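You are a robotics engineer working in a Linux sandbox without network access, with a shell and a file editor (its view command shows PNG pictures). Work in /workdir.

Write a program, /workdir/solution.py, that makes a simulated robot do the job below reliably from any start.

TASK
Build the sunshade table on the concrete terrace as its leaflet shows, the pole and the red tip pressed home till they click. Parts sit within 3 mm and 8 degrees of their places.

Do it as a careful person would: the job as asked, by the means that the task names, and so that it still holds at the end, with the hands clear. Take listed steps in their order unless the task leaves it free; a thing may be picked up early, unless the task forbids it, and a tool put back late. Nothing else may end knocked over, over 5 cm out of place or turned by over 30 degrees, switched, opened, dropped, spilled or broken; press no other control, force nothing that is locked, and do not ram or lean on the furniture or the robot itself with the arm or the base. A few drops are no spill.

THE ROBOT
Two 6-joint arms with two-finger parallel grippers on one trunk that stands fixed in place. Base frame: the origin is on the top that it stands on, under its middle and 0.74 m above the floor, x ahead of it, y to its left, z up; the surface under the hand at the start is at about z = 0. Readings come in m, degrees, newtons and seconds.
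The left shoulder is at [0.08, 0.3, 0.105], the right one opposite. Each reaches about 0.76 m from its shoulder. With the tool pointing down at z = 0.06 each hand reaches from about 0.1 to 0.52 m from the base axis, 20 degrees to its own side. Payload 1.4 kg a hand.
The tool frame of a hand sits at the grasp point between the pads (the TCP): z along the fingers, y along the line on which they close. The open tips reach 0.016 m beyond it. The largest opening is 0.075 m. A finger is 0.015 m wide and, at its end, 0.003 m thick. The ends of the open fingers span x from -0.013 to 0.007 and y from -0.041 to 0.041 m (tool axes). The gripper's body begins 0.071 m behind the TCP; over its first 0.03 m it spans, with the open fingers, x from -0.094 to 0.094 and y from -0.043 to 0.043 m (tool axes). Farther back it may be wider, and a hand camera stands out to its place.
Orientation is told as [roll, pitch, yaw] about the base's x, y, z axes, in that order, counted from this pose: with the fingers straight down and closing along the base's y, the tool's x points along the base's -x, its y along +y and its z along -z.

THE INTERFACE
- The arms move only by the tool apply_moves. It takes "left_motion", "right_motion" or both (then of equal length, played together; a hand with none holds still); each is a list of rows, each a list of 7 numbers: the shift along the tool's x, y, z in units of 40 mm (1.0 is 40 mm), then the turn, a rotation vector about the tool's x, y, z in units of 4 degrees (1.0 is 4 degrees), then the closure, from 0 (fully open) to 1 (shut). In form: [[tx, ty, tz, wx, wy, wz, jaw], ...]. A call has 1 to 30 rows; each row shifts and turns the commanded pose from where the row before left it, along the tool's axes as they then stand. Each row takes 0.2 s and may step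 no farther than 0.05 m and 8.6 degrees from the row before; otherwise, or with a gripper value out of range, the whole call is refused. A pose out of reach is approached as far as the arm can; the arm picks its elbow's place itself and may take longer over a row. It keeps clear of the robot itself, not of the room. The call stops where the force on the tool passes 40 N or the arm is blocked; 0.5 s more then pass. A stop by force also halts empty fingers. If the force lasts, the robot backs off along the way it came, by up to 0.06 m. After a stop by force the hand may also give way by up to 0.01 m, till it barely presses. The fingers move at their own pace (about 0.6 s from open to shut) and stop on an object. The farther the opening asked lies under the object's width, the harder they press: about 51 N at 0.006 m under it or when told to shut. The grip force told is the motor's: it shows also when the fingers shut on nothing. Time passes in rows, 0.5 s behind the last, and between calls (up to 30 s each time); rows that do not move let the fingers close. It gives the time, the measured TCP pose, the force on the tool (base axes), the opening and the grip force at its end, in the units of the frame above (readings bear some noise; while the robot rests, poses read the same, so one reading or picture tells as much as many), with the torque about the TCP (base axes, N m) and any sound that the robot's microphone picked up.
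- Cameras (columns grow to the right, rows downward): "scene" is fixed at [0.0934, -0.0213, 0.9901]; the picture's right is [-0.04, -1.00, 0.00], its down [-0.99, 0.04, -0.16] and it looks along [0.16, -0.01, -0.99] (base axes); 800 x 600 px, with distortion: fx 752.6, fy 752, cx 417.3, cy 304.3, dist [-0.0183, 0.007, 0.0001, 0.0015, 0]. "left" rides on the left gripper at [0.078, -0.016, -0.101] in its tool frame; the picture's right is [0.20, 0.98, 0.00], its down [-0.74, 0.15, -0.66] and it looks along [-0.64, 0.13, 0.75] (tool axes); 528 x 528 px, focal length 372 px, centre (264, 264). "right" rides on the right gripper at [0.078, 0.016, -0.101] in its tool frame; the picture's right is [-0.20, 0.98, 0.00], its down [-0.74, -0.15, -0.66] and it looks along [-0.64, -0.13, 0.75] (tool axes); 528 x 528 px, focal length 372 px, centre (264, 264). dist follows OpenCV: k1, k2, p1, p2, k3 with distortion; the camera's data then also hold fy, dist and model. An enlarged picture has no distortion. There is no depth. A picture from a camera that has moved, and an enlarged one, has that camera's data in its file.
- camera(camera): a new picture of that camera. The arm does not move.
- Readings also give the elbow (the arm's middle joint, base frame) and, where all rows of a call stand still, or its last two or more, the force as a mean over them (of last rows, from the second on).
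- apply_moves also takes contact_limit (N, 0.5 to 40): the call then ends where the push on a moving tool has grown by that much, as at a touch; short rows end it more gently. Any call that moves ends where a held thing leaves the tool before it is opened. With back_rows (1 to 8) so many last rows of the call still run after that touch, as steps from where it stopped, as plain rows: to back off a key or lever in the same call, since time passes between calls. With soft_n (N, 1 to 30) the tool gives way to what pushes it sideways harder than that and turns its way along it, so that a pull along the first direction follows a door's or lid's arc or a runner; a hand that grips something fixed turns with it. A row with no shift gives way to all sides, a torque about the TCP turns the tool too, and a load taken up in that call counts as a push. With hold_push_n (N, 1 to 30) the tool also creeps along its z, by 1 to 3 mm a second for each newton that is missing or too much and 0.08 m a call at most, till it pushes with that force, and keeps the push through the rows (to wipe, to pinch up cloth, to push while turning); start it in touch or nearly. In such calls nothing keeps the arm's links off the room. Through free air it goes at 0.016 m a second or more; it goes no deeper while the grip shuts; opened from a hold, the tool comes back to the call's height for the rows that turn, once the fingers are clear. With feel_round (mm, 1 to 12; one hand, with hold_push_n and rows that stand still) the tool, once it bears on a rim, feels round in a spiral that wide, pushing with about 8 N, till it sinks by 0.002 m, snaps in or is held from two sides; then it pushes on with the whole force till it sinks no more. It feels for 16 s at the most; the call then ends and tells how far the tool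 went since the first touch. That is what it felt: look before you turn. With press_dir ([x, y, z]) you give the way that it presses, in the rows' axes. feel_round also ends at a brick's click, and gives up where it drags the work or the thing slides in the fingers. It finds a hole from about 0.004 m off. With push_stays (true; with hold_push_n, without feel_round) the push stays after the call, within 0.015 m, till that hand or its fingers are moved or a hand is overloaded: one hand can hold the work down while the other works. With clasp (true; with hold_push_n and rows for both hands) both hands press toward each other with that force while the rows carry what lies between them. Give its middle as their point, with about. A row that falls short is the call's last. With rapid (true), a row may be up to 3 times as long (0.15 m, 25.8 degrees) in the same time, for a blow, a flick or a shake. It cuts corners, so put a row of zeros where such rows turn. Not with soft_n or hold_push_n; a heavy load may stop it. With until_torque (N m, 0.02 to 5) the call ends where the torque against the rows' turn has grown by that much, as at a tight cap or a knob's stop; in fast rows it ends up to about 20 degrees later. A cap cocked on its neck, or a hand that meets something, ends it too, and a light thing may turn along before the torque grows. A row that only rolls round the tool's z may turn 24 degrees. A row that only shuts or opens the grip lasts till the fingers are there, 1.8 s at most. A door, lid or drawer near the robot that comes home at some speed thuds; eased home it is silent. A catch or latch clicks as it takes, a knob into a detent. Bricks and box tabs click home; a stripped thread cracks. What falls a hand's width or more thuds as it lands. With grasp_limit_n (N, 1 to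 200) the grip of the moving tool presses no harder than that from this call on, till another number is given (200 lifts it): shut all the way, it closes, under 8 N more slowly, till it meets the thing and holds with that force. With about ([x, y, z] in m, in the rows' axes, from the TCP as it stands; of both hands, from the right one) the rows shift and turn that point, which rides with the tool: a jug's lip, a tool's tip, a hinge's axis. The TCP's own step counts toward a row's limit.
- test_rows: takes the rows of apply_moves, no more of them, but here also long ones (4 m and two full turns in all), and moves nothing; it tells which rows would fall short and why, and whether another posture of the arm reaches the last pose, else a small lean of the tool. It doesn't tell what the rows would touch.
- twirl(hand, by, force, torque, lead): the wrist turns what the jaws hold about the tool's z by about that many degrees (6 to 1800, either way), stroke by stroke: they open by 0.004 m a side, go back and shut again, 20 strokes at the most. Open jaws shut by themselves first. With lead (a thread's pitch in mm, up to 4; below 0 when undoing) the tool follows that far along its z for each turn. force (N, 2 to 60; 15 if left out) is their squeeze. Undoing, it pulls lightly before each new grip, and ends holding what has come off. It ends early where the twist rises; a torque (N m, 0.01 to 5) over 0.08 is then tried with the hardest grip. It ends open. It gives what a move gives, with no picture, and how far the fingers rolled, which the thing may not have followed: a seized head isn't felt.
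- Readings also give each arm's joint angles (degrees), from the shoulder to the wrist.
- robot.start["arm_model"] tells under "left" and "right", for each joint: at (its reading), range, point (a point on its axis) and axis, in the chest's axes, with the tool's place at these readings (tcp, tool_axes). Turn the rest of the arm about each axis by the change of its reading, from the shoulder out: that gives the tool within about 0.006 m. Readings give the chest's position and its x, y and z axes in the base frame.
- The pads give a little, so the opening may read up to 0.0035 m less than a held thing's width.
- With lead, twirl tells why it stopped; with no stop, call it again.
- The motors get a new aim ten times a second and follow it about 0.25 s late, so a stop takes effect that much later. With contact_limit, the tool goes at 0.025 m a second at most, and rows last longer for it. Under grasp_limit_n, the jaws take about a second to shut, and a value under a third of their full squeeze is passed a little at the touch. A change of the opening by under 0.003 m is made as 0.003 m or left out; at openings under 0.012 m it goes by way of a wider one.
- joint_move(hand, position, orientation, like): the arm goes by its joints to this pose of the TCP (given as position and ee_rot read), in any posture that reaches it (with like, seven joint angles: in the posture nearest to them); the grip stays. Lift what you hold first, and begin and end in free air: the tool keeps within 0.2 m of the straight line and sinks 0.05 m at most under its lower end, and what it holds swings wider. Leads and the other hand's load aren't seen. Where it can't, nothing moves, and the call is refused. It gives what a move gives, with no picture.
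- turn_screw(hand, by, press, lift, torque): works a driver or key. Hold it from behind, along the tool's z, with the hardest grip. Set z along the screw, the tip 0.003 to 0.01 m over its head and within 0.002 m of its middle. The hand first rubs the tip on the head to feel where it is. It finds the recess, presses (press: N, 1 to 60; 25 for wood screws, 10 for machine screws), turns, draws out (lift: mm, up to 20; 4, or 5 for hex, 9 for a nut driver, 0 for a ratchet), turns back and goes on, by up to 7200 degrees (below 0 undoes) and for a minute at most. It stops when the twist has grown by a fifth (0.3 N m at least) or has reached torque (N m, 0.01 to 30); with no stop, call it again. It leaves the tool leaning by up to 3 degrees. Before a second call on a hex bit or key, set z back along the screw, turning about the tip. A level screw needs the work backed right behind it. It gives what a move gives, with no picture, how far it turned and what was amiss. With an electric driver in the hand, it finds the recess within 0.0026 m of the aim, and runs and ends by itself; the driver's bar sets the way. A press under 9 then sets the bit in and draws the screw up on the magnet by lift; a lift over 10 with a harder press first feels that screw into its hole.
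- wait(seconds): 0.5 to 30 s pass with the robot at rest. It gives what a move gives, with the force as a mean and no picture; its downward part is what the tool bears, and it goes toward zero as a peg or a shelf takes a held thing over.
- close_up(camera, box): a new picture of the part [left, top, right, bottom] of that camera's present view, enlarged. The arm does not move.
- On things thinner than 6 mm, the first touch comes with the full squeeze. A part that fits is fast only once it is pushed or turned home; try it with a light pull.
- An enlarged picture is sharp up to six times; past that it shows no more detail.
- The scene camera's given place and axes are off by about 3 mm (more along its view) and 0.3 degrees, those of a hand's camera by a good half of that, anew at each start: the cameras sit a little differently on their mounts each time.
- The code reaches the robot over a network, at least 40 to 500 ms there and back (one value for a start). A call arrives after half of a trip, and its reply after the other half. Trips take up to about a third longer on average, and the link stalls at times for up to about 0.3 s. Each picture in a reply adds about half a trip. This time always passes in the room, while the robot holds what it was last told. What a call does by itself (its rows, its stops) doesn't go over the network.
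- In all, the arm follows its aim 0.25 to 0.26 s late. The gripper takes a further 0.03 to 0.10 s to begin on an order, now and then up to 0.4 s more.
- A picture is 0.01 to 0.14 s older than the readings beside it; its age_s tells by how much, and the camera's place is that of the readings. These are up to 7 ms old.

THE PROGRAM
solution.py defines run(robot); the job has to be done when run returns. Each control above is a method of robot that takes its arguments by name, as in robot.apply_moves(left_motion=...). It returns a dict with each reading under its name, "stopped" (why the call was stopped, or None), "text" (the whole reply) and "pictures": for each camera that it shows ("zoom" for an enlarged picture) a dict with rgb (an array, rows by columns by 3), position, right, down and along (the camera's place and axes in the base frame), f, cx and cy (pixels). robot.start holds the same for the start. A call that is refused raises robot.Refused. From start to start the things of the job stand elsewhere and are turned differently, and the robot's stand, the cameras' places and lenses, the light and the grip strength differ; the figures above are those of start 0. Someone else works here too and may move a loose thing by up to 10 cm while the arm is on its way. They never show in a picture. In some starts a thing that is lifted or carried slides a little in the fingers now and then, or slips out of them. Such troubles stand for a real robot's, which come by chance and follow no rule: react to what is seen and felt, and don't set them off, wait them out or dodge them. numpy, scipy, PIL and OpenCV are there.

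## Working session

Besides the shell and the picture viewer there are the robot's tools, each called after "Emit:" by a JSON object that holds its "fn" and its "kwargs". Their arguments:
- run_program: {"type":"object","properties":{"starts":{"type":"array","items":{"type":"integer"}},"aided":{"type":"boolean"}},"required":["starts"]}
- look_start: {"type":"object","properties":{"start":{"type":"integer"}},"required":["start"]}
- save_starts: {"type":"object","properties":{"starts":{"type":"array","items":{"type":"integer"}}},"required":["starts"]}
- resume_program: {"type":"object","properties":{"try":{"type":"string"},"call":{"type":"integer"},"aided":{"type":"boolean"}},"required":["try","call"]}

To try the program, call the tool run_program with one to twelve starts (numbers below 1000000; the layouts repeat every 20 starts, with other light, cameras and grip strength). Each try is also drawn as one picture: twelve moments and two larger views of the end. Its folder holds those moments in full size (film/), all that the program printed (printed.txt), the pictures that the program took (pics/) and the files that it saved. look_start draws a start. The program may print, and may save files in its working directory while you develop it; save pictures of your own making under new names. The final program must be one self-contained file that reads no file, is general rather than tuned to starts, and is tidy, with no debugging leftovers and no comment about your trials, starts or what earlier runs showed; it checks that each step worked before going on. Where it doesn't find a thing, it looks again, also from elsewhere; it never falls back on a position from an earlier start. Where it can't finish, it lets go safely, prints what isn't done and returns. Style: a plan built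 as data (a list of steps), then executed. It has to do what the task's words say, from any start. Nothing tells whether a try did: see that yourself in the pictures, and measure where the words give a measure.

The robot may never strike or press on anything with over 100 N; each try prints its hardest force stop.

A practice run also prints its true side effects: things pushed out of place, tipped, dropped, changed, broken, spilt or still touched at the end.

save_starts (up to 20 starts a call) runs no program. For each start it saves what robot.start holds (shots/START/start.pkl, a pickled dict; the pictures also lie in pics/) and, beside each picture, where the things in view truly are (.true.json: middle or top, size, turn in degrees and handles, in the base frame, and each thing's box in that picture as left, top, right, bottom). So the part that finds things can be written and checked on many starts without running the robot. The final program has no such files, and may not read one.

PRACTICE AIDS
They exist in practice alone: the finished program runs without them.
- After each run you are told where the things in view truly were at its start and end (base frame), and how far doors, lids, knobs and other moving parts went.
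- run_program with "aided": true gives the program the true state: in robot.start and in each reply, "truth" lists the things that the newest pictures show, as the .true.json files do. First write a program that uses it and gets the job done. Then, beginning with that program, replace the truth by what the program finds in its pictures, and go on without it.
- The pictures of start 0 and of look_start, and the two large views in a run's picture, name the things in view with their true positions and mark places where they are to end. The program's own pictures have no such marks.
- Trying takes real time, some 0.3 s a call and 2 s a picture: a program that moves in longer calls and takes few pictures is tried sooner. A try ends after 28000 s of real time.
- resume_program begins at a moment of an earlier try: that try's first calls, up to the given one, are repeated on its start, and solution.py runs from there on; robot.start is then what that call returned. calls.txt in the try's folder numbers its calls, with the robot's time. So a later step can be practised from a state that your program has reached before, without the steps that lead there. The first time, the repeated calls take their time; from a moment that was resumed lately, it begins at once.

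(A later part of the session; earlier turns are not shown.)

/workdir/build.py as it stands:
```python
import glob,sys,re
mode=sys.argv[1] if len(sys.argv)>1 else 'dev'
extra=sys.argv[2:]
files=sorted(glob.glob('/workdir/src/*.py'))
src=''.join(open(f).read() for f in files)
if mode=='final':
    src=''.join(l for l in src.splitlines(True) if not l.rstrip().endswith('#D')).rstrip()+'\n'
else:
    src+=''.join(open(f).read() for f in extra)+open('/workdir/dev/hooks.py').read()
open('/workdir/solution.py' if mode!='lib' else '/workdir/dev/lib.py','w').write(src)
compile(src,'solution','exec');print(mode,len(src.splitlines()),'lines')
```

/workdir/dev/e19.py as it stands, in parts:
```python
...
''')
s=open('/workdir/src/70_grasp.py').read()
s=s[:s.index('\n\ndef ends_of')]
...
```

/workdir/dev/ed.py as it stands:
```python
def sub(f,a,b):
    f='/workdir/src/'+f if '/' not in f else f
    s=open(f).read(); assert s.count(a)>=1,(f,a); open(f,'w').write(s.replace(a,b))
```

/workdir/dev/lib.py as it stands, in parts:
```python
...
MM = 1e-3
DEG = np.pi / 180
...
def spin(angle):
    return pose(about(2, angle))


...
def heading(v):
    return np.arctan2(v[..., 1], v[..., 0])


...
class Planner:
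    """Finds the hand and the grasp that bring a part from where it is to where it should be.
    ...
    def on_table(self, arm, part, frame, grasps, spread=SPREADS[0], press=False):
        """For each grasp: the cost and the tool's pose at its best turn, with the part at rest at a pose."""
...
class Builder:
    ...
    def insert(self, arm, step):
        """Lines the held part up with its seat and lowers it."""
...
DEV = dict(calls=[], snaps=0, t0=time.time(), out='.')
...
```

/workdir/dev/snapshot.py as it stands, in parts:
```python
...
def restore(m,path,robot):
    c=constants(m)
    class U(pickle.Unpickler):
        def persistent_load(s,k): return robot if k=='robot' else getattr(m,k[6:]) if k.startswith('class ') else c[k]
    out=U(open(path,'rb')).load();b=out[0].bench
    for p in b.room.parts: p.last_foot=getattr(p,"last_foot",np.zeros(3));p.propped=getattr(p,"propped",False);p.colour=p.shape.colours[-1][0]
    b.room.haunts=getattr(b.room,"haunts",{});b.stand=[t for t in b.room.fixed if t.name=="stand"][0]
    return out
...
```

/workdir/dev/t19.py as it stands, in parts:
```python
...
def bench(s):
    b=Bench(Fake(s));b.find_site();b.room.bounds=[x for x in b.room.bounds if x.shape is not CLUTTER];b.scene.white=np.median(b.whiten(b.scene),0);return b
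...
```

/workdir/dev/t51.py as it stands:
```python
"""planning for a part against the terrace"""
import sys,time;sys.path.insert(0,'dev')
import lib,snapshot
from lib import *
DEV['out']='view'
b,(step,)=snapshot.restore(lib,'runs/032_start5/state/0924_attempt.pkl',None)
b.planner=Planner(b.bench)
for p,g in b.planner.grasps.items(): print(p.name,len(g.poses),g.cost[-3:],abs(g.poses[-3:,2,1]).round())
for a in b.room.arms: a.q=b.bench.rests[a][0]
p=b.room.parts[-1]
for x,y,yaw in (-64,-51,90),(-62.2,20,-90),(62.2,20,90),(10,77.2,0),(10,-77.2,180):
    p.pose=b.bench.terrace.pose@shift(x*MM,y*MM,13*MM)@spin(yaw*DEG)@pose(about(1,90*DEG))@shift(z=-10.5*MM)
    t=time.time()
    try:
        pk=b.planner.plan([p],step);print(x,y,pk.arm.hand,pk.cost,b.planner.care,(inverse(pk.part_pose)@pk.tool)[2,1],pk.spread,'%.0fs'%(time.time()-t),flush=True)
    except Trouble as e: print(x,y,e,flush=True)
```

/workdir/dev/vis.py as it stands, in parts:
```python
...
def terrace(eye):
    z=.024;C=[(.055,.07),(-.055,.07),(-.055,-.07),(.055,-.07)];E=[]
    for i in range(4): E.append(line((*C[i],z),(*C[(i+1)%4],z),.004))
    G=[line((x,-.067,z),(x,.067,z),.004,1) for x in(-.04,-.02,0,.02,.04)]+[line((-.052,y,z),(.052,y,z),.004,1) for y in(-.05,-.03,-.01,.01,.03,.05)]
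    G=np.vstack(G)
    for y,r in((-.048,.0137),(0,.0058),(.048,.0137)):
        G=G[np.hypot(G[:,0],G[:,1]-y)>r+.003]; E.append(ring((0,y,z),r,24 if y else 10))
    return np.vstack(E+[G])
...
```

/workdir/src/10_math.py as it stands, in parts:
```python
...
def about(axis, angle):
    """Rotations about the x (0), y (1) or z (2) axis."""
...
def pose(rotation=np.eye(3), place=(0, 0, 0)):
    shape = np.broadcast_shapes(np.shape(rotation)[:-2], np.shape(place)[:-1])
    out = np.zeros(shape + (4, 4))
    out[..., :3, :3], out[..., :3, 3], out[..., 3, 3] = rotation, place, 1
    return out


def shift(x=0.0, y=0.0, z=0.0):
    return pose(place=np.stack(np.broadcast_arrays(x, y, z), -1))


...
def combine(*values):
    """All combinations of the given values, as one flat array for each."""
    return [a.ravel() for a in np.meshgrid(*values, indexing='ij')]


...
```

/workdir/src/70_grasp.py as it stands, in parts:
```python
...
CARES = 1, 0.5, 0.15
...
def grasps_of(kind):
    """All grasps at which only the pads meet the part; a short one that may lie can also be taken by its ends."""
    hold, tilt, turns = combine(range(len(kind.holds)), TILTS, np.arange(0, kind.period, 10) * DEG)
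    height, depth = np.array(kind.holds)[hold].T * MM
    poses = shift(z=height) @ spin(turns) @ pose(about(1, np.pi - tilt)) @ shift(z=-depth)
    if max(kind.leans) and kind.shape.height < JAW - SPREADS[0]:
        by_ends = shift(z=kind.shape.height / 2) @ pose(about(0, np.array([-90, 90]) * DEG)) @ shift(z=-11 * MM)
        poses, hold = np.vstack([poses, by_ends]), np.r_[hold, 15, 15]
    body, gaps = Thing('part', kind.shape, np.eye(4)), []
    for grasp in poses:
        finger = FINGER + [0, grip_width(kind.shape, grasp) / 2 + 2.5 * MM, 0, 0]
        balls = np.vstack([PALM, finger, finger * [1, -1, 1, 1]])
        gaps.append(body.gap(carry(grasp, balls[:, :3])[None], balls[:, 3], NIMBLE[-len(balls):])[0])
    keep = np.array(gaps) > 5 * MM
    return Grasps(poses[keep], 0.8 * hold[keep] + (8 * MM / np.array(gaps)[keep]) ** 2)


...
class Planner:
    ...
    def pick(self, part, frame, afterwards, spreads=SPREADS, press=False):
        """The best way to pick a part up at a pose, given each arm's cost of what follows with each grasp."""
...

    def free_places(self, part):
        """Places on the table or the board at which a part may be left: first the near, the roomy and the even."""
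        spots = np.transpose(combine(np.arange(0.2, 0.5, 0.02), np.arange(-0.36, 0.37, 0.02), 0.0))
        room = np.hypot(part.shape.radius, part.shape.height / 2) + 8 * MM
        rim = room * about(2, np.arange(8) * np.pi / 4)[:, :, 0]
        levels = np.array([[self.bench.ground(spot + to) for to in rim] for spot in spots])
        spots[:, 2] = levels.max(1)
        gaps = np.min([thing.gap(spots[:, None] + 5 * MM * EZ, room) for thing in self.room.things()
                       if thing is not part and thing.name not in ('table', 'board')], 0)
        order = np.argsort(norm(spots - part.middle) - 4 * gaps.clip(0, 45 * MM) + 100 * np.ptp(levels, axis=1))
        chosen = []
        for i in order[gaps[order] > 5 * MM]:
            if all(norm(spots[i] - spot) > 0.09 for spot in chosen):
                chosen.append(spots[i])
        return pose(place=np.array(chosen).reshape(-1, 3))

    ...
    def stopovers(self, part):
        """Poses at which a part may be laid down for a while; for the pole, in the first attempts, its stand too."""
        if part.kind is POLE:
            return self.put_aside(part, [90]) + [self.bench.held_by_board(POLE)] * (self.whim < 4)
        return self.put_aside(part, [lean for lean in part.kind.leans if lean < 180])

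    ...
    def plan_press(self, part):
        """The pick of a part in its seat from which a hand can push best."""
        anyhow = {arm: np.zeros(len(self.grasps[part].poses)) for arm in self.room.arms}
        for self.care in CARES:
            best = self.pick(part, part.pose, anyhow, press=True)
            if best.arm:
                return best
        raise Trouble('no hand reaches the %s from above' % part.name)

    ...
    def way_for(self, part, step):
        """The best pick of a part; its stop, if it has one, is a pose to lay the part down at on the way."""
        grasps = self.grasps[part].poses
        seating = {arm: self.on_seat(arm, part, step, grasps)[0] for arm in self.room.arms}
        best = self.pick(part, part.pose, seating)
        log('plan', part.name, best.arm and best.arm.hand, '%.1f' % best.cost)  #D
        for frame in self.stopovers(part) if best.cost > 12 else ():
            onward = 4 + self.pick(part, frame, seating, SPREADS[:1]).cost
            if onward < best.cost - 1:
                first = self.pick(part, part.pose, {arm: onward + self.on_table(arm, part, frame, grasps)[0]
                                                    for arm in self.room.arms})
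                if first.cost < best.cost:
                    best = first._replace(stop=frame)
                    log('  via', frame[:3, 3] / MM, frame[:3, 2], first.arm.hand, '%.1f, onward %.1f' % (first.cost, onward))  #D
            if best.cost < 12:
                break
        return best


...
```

```bash
cd /workdir && python3 - <<'E'
import sys;sys.path.insert(0,'dev')
from ed import sub
sub('70_grasp.py','''        by_ends = shift(z=kind.shape.height / 2) @ pose(about(0, np.array([-90, 90]) * DEG)) @ shift(z=-11 * MM)
        poses, hold = np.vstack([poses, by_ends]), np.r_[hold, 15, 15]
''','''        roll, aside = combine((-90 * DEG, 90 * DEG), (-3 * MM, 3 * MM))
        by_ends = shift(z=kind.shape.height / 2) @ pose(about(0, roll)) @ shift(aside, 0, -11 * MM)
        poses, hold = np.vstack([poses, by_ends]), np.r_[hold, np.full(len(roll), 15)]
''')
sub('70_grasp.py','''        for frame in self.stopovers(part) if best.cost > 12 else ():
''','''        for frame in self.stopovers(part) if best.cost > 12 and self.any_pick(part).arm else ():
''')
sub('70_grasp.py','''        anyhow = {arm: np.zeros(len(self.grasps[part].poses)) for arm in self.room.arms}
        for self.care in CARES:
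            best = self.pick(part, part.pose, anyhow, press=True)
''','''        for self.care in CARES:
            best = self.any_pick(part, press=True)
''')
sub('70_grasp.py','''    def free_places(self, part):
''','''    def any_pick(self, part, press=False):
        """The best way to pick a part up where it is, whatever follows."""
        anyhow = {arm: np.zeros(len(self.grasps[part].poses)) for arm in self.room.arms}
        return self.pick(part, part.pose, anyhow, press=press)

    def free_places(self, part):
''')
E
sed -n 1,80p src/10_math.py | grep -n -A6 "def shift"; python3 build.py lib; export OMP_NUM_THREADS=1 OPENBLAS_NUM_THREADS=1; (timeout 500 python3 dev/t20.py 19 17 3 5 > view/t20_c.txt 2>&1 &); timeout 540 python3 dev/t51.py 2>&1 | grep -v via | cut -c1-160; cat view/t20_c.txt
```

```text
38:def shift(x=0.0, y=0.0, z=0.0):
39-    return pose(place=np.stack(np.broadcast_arrays(x, y, z), -1))
40-
41-
42-def spin(angle):
43-    return pose(about(2, angle))
44-
lib 2394 lines
stool 131 [12.7 12.7 12.7] [1. 1. 1.]
stool 131 [12.7 12.7 12.7] [1. 1. 1.]
bamboo pole 75 [1.3 1.7 2.3] [0. 0. 0.]
short blue sleeve 148 [12.3 12.3 12.3] [1. 1. 1.]
round table top 144 [2.7 2.7 2.7] [0. 0. 0.]
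long pink sleeve 148 [12.3 12.3 12.3] [1. 1. 1.]
large canopy 184 [1.3 1.3 1.3] [0. 0. 0.]
small canopy 192 [3. 3. 3.] [0. 0. 0.]
red tip 244 [12.3 12.3 12.3] [1. 1. 1.]
[0] plan red tip None inf
[0] plan red tip None inf
[0] plan red tip None inf
-64 -51 right 53.11038216947884 0.15 -0.9999999999999999 0.02 129s
[0] plan red tip None inf
[0] plan red tip None inf
[0] plan red tip None inf
-62.2 20 no grasp reaches the red tip
[0] plan red tip None inf
[0] plan red tip None inf
[0] plan red tip None inf
62.2 20 no grasp reaches the red tip
[0] plan red tip None inf
[0] plan red tip None inf
[0] plan red tip None inf
10 77.2 left 43.391198038634045 0.15 -1.0 0.02 100s
[0] plan red tip None inf
[0] plan red tip None inf
[0] plan red tip None inf
10 -77.2 no grasp reaches the red tip
19 /r 10 t19 VIA /r 3 t26 | /r 10 t28 VIA /r 2 t34 | l 8 t30 L71 | l 6 t45 d32 | l 5 t45 d22 | r 2 t38 d-0 | r 1 t23 d-0 | r 1 t23 d-0 | /r 27 t12 VIA /r 16 t38 VIA^ r 2 t15 L20 59s
17 /r 11 t19 VIA /l 3 t41 | r 0 t8 | l 5 t22 L41 | r 6 t52 d22 | l 5 t45 d22 | r 2 t30 d-0 | r 1 t23 d-0 | r 3 t30 d-0 | /r 46 t22 care0.1 VIA /l 19 t38 L110 146s
```

```bash
cd /workdir && cat view/t20_c.txt | tail -2 && cat > dev/t52.py <<'E'
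"""why end grasps fail for a part against the terrace"""
import sys,time;sys.path.insert(0,'dev')
import lib,snapshot
from lib import *
DEV['out']='view';lib.log=lambda *a:None
b,(step,)=snapshot.restore(lib,'runs/032_start5/state/0924_attempt.pkl',None)
pl=b.planner
for a in b.room.arms: a.q=b.bench.rests[a][0]
p=b.room.parts[-1]
print(b.bench.terrace.pose[:3,3],heading(b.bench.terrace.pose[:,0])/DEG)
for x,y,yaw in (-64,-51,90),(-62.2,20,-90),(62.2,20,90),(10,77.2,0),(10,-77.2,180):
    p.pose=b.bench.terrace.pose@shift(x*MM,y*MM,13*MM)@spin(yaw*DEG)@pose(about(1,90*DEG))@shift(z=-10.5*MM)
    out=[]
    for depth in 11,13,15:
      for aside in -3,0,3:
        G=shift(z=p.shape.height/2)@pose(about(0,np.array([-90,90])*DEG))@shift(aside*MM,0,-depth*MM)
        r='-'
        for pl.care in 1,.5,.15:
            c=[pl.on_table(a,p,p.pose,G,11*MM) for a in b.room.arms]
            k=min(c,key=lambda e:e[0].min())
            if np.isfinite(k[0].min()):
                r='c%.2f %.0f t%.0f'%(pl.care,k[0].min(),np.arccos(-k[1][k[0].argmin()][2,2])/DEG);break
        out.append('d%d a%d: %s'%(depth,aside,r))
    print(x,y,' | '.join(out),flush=True)
E
OMP_NUM_THREADS=1 timeout 300 python3 dev/t52.py
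```

```text
3 /l 7 t4 VIA /l 2 t34 | r 1 t8 | l 4 t15 L20 | l 6 t52 d22 | l 6 t30 d32 | l 2 t23 d0 | r 1 t30 d0 | r 1 t23 d0 | /l 24 t0 VIA /l 18 t38 VIA^ l 4 t23 L44 54s
5 /r 8 t11 VIA /r 2 t34 | /r 5 t28 | l 5 t22 L39 | r 6 t45 d32 | l 5 t45 d22 | r 2 t30 d0 | r 1 t30 d0 | r 1 t23 d0 | /r 27 t23 VIA /r 19 t38 VIA^ l 4 t23 L44 60s
[0.3 0.  0. ] -0.050535963176022665
-64 -51 d11 a-3: c0.15 16 t20 | d11 a0: c0.50 10 t30 | d11 a3: - | d13 a-3: c0.50 6 t30 | d13 a0: c0.50 4 t30 | d13 a3: c0.15 25 t50 | d15 a-3: c0.50 3 t30 | d15 a0: c0.50 3 t30 | d15 a3: c1.00 4 t40
-62.2 20 d11 a-3: - | d11 a0: - | d11 a3: - | d13 a-3: c0.50 13 t30 | d13 a0: c0.50 9 t40 | d13 a3: - | d15 a-3: c1.00 11 t30 | d15 a0: c1.00 11 t30 | d15 a3: -
62.2 20 d11 a-3: - | d11 a0: - | d11 a3: - | d13 a-3: - | d13 a0: - | d13 a3: - | d15 a-3: - | d15 a0: - | d15 a3: -
10 77.2 d11 a-3: c0.15 5 t20 | d11 a0: - | d11 a3: - | d13 a-3: c0.50 4 t20 | d13 a0: c0.15 19 t50 | d13 a3: - | d15 a-3: c1.00 3 t30 | d15 a0: c1.00 4 t30 | d15 a3: c0.15 49 t50
10 -77.2 d11 a-3: - | d11 a0: - | d11 a3: - | d13 a-3: - | d13 a0: c0.15 29 t50 | d13 a3: - | d15 a-3: c0.15 87 t50 | d15 a0: c0.15 12 t50 | d15 a3: c0.15 102 t40
```

```bash
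cd /workdir && python3 - <<'E'
import sys;sys.path.insert(0,'dev')
from ed import sub
sub('70_grasp.py','''        roll, aside = combine((-90 * DEG, 90 * DEG), (-3 * MM, 3 * MM))
        by_ends = shift(z=kind.shape.height / 2) @ pose(about(0, roll)) @ shift(aside, 0, -11 * MM)
        poses, hold = np.vstack([poses, by_ends]), np.r_[hold, np.full(len(roll), 15)]
''','''        roll, depth = combine((-90 * DEG, 90 * DEG), (12.5 * MM, 14.5 * MM))
        by_ends = shift(z=kind.shape.height / 2) @ pose(about(0, roll)) @ shift(-2 * MM, 0, -depth)
        poses, hold = np.vstack([poses, by_ends]), np.r_[hold, depth / (0.8 * MM)]
''')
E
python3 build.py lib; cat dev/resume_list.py; cat dev/resume.py; OMP_NUM_THREADS=1 timeout 500 python3 dev/t51.py 2>&1 | grep -v -E "via|None inf" | tail -5 | cut -c1-160
```

```text
lib 2394 lines
"""resume_list.py RUN:call:steps ... -> dev/resume.json"""
import sys,json;sys.path.insert(0,'/workdir/dev')
from replay import *
out=[]
for a in sys.argv[1:]:
    run,n,steps=a.split(':');n=int(n);r=load('/workdir/runs/'+run)[1][n-1][2]
    out.append([[r['t']/1000,*r['left_position'],*r['right_position']],'/workdir/runs/%s/state/%04d_attempt.pkl'%(run,n),int(steps)])
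json.dump(out,open('/workdir/dev/resume.json','w'));print(out)


# practice only: goes on from a saved moment of an earlier try, for a number of steps
def run(robot):
    import sys, types, json
    sys.path.insert(0, '/workdir/dev')
    import snapshot
    here = np.r_[robot.start['t'] / 1000, robot.start['left_position'], robot.start['right_position']]
    key, path, steps = min(json.load(open('/workdir/dev/resume.json')), key=lambda e: norm(here - e[0]))
    print(path, 'off by %.4f' % norm(here - key))
    robot.start = pickle.load(open(path.split('/state')[0] + '/rec.pkl', 'rb'))
    builder, _ = snapshot.restore(types.SimpleNamespace(**globals()), path, robot)
    last = len(builder.bench.built()) + steps
    builder.to_do = lambda: PLAN[len(builder.bench.built()):last]
    builder.build()
    builder.finish()
-64 -51 right 44.73367879337602 0.5 -0.9999999999999999 0.02 60s
-62.2 20 right 49.985404056474934 1 0.9999999999999999 0.02 39s
62.2 20 no grasp reaches the red tip
10 77.2 left 45.69932202607122 1 -1.0 0.02 31s
10 -77.2 right 54.53946376140911 0.5 1.0 0.02 58s
```

```bash
cd /workdir && python3 - <<'E'
import sys;sys.path.insert(0,'dev')
from ed import sub
sub('/workdir/dev/resume.py',"    last = len(","    builder.planner = Planner(builder.bench)\n    last = len(")
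E
python3 dev/resume_list.py 032_start5:908:1 && python3 build.py dev dev/resume.py
```

```text
[[[1.6239000000000001, 0.2001, 0.4127, 0.1978, 0.2542, -0.0465, 0.1287], '/workdir/runs/032_start5/state/0908_attempt.pkl', 1]]
dev 2411 lines
```

Emit:
{"fn": "resume_program", "kwargs": {"try": "032_start5", "call": 908, "aided": true}}

```text
start 5: the program ran to its end; ended at 2073 s after 210 calls; force stops 0; side effects: none; picture: runs/039_start5/film.png
truly, at the start (base frame, m): toy stool middle [0.185, -0.221, 0.013], turned 77.0 degrees; toy stool middle [0.222, -0.31, 0.013], turned 0.0 degrees; short paper sleeve middle [0.231, 0.118, 0.021], turned -158.0 degrees; round table top middle [0.38, 0.17, 0.015], turned -90.0 degrees; long paper sleeve middle [0.212, 0.073, 0.025], turned 123.0 degrees; large canopy middle [0.38, -0.147, 0.027], turned -90.0 degrees; small canopy middle [0.295, -0.236, 0.02], turned -90.0 degrees; bamboo pole middle [0.385, 0.262, 0.084], turned 90.0 degrees; sunshade tip middle [0.237, -0.041, 0.013], turned -140.0 degrees; tower staircase middle [0.275, -0.5, 0.035], turned -90.0 degrees; water chute middle [0.438, -0.567, 0.048], turned -90.0 degrees; wooden parts holder middle [0.41, -0.575, 0.044], turned -90.0 degrees; sunshade work board middle [0.34, 0.02, 0.012], turned -90.0 degrees; beaded lane line middle [0.375, -0.575, 0.023], turned -90.0 degrees; concrete terrace middle [0.33, 0.02, 0.015], turned -90.0 degrees; sunshade table leaflet middle [0.591, 0.049, 0.133], turned -85.0 degrees
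truly, at the end (base frame, m): toy stool middle [0.33, -0.028, 0.029], turned -68.0 degrees; short paper sleeve middle [0.329, 0.02, 0.039], turned 180.0 degrees; round table top middle [0.33, 0.02, 0.058], turned -108.0 degrees; large canopy middle [0.331, 0.019, 0.109], turned -50.0 degrees; small canopy middle [0.331, 0.02, 0.132], turned -50.0 degrees; bamboo pole middle [0.33, 0.02, 0.084], turned 80.0 degrees; sunshade tip middle [0.33, 0.02, 0.158], turned -137.0 degrees; striped lifebuoy middle [0.225, -0.645, 0.007], turned -90.0 degrees; slide tower middle [0.275, -0.58, 0.041], turned -90.0 degrees; tower staircase middle [0.275, -0.5, 0.035], turned -90.0 degrees
/workdir/runs/032_start5/state/0908_attempt.pkl off by 0.0003
red tip onto the pole: the red tip is no longer where it was
The sunshade table is built.
```

```bash
cd /workdir && ls runs/039_start5 && grep -v -E "via|cal " runs/039_start5/log.txt | cut -c1-170 | head -70
```

```text
calls.txt
film
film.png
log.txt
pics
printed.txt
rec.pkl
snap
solution.py
trace.txt
[0 2s] ===== red tip onto the pole
[3 4s]   review large canopy [ 0.3 -0.2  0.8] turn 0.4
[3 4s]   support large canopy 0.86 0.95 142
[4 5s]   review small canopy [-0.1 -0.1  0.8] turn 0.2
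[4 5s]   support small canopy 0.96 1.00 131
[6 5s] terrace [0. 0. 0.] -0.0 deg 1.00 248
[7 7s]   support red tip 0.84 0.94 96
[7 7s]   at red tip [-64.  -50.9  13. ] tilt 89.6 
[7 8s] plan red tip None inf
[11 60s]   relook [-0.1  0.2  0. ]
[11 61s]   support red tip 0.88 0.66 56
[20 61s]   gripped left width 20.4 of 21.0 left -0.6
[28 61s]   support red tip 0.86 0.83 49
[28 61s]   in hand [-0.2 -0.1 -0.2] [-0.3 -0.   0.6] width 20.2
[31 62s]   support red tip 0.87 0.77 53
[31 62s]   in hand [ 0.4 -0.1  0.4] [-0.5 -0.   0.7] width 20.1
[51 64s] terrace [ 0. -0.  0.] 0.0 deg 1.00 248
[51 66s] plan red tip right 23.4
[57 91s]   relook [-1.3  2.1  0. ]
[57 91s]   support red tip 0.20 0.00 54
[57 92s]   triangulated [ -0.2 -23.   13.9] tilt 54.5 0.16 0.67 0
[57 92s]   relook [-1.3  2.1  0. ]
[57 92s]   support red tip 0.20 0.00 54
[57 92s] TROUBLE the red tip is no longer where it was
[59 92s] ===== red tip onto the pole
[63 94s]   review large canopy [ 1.7 -0.9  2.6] turn 0.4
[63 94s]   support large canopy 0.87 0.90 145
[64 95s]   review small canopy [-0.6  0.1  0.2] turn 0.2
[64 95s]   support small canopy 0.96 1.00 131
[66 95s] terrace [0. 0. 0.] -0.0 deg 1.00 248
[67 97s]   support red tip 0.85 0.85 96
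[67 97s]   at red tip [   6.7 -127.7   12.9] tilt 89.5 err [-0.4 -0.7 -0.1] true tilt 90
[67 99s] plan red tip None inf
[73 137s]   relook [0.4 0.6 0.1]
[73 137s]   support red tip 0.97 0.86 94
[80 137s]   gripped right width 12.9 of 14.0 left -0.1
[88 137s]   support red tip 1.00 0.85 57
[88 137s]   in hand [0.6 0.  0.1] [0.  0.1 0.1] width 12.9
[92 138s]   support red tip 1.00 0.93 59
[92 138s]   in hand [ 0.  0. -0.] [-0.   0.1 -0. ] width 12.9
[118 140s] terrace [ 0. -0.  0.] 0.0 deg 1.00 248
[118 140s] gone red tip 0.10 0.20 78
[119 142s]   support red tip 0.84 0.91 78
[119 142s]   at red tip [  15.9 -238.7   13. ] tilt 90.1 err [-0.3 -0.7 -0. ] true tilt 90
[119 144s] plan red tip right 20.2
[125 167s]   relook [-1.  -0.3  0.3]
[125 167s]   support red tip 0.85 0.90 54
[132 167s]   gripped right width 12.9 of 14.0 left 0.9
[139 168s]   support red tip 0.83 0.67 32
[139 168s]   in hand [ 0.5  0.1 -1.1] [-0.1 -0.   0.1] width 12.9
[145 169s]   support red tip 0.82 0.59 33
[145 169s]   in hand [ 0.3  0.1 -0.5] [-0. -0.  0.] width 12.9
[147 172s]   outcomes [(4, array([0.1, 1. ]))]
[147 172s]   line up [-1.1 -0.1  9.9] tilt [0.1 1. ] drift [0.  0.3 0.3] ways [-77.7 170.7] [[85, 53], [88, 86]]
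[179 172s]   wriggled from 3.3 to [-0.3 -0.3 -2.9]
[184 172s]   entered, left 3.0
[186 173s]   support red tip 0.92 0.81 30
[186 173s]   measured [-0.2  0.4  6.4] tilt [ 0.2 -0.1] turn 0.0
[191 173s] TEXT ['heard: snap'] None
[195 173s]   lowered, left -0.7 drop 0 lever 114
[202 173s]   TRUE red tip [  0.   0. 158.] {'yaw': -137.0, 'tilt': 1} terrace [330.  20.  15.] {'yaw': -90.0, 'tilt': 0}
[202 173s] ===== red tip onto the pole
[207 175s]   review large canopy [ 1.2 -0.7  2.2] turn 0.4
[207 175s]   support large canopy 0.87 0.91 145
[208 176s]   review small canopy [ 0.3 -0.4  1.4] turn 0.2
[208 176s]   support small canopy 0.96 1.00 115
[209 177s]   review large canopy [ 1.2 -0.7  2.2] turn 0.4
[209 177s]   support large canopy 0.88 0.90 145
[210 178s]   review small canopy [-1.3  0.3 -0.4] turn 0.2
[210 178s]   support small canopy 0.96 1.00 115
```

```bash
cd /workdir && python3 build.py final && python3 dev/lint.py; awk 'length>120' solution.py | wc -l; grep -n -E "open\(|pickle|#D|log\(|snap\(|trace\(|truth|DEV" solution.py | grep -v -E "arm\.open|def open" ; cp solution.py dev/final_c.py; rm -rf src_040; cp -r src src_040; sed -n 1,24p solution.py
```

```text
final 2285 lines
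unused top ['run']
unused attrs set()
unused local edges {'eye'}
blank runs []
0
427:        tone = cv2.GaussianBlur(np.log(self.rgb.astype('f4') + 40), (0, 0), 0.7)
833:        """Takes a fitted view of its own camera as the truth about where the hand is just now."""
"""Builds the toy sunshade table on its terrace, step by step as the leaflet shows.

Everything is measured in pictures: the scene camera finds the things, the hand cameras
calibrate the arms on the terrace and line each part up with its seat.  Lengths are in
metres and angles in radians unless a name says otherwise.
"""
from collections import Counter, namedtuple
from contextlib import suppress
from copy import copy

import cv2
import numpy as np
from scipy.optimize import least_squares
from scipy.spatial.transform import Rotation

MM = 1e-3
DEG = np.pi / 180
HANDS = ('left', 'right')
EZ = np.array([0.0, 0.0, 1.0])


class Trouble(Exception):
    """An attempt at a step did not work."""
```

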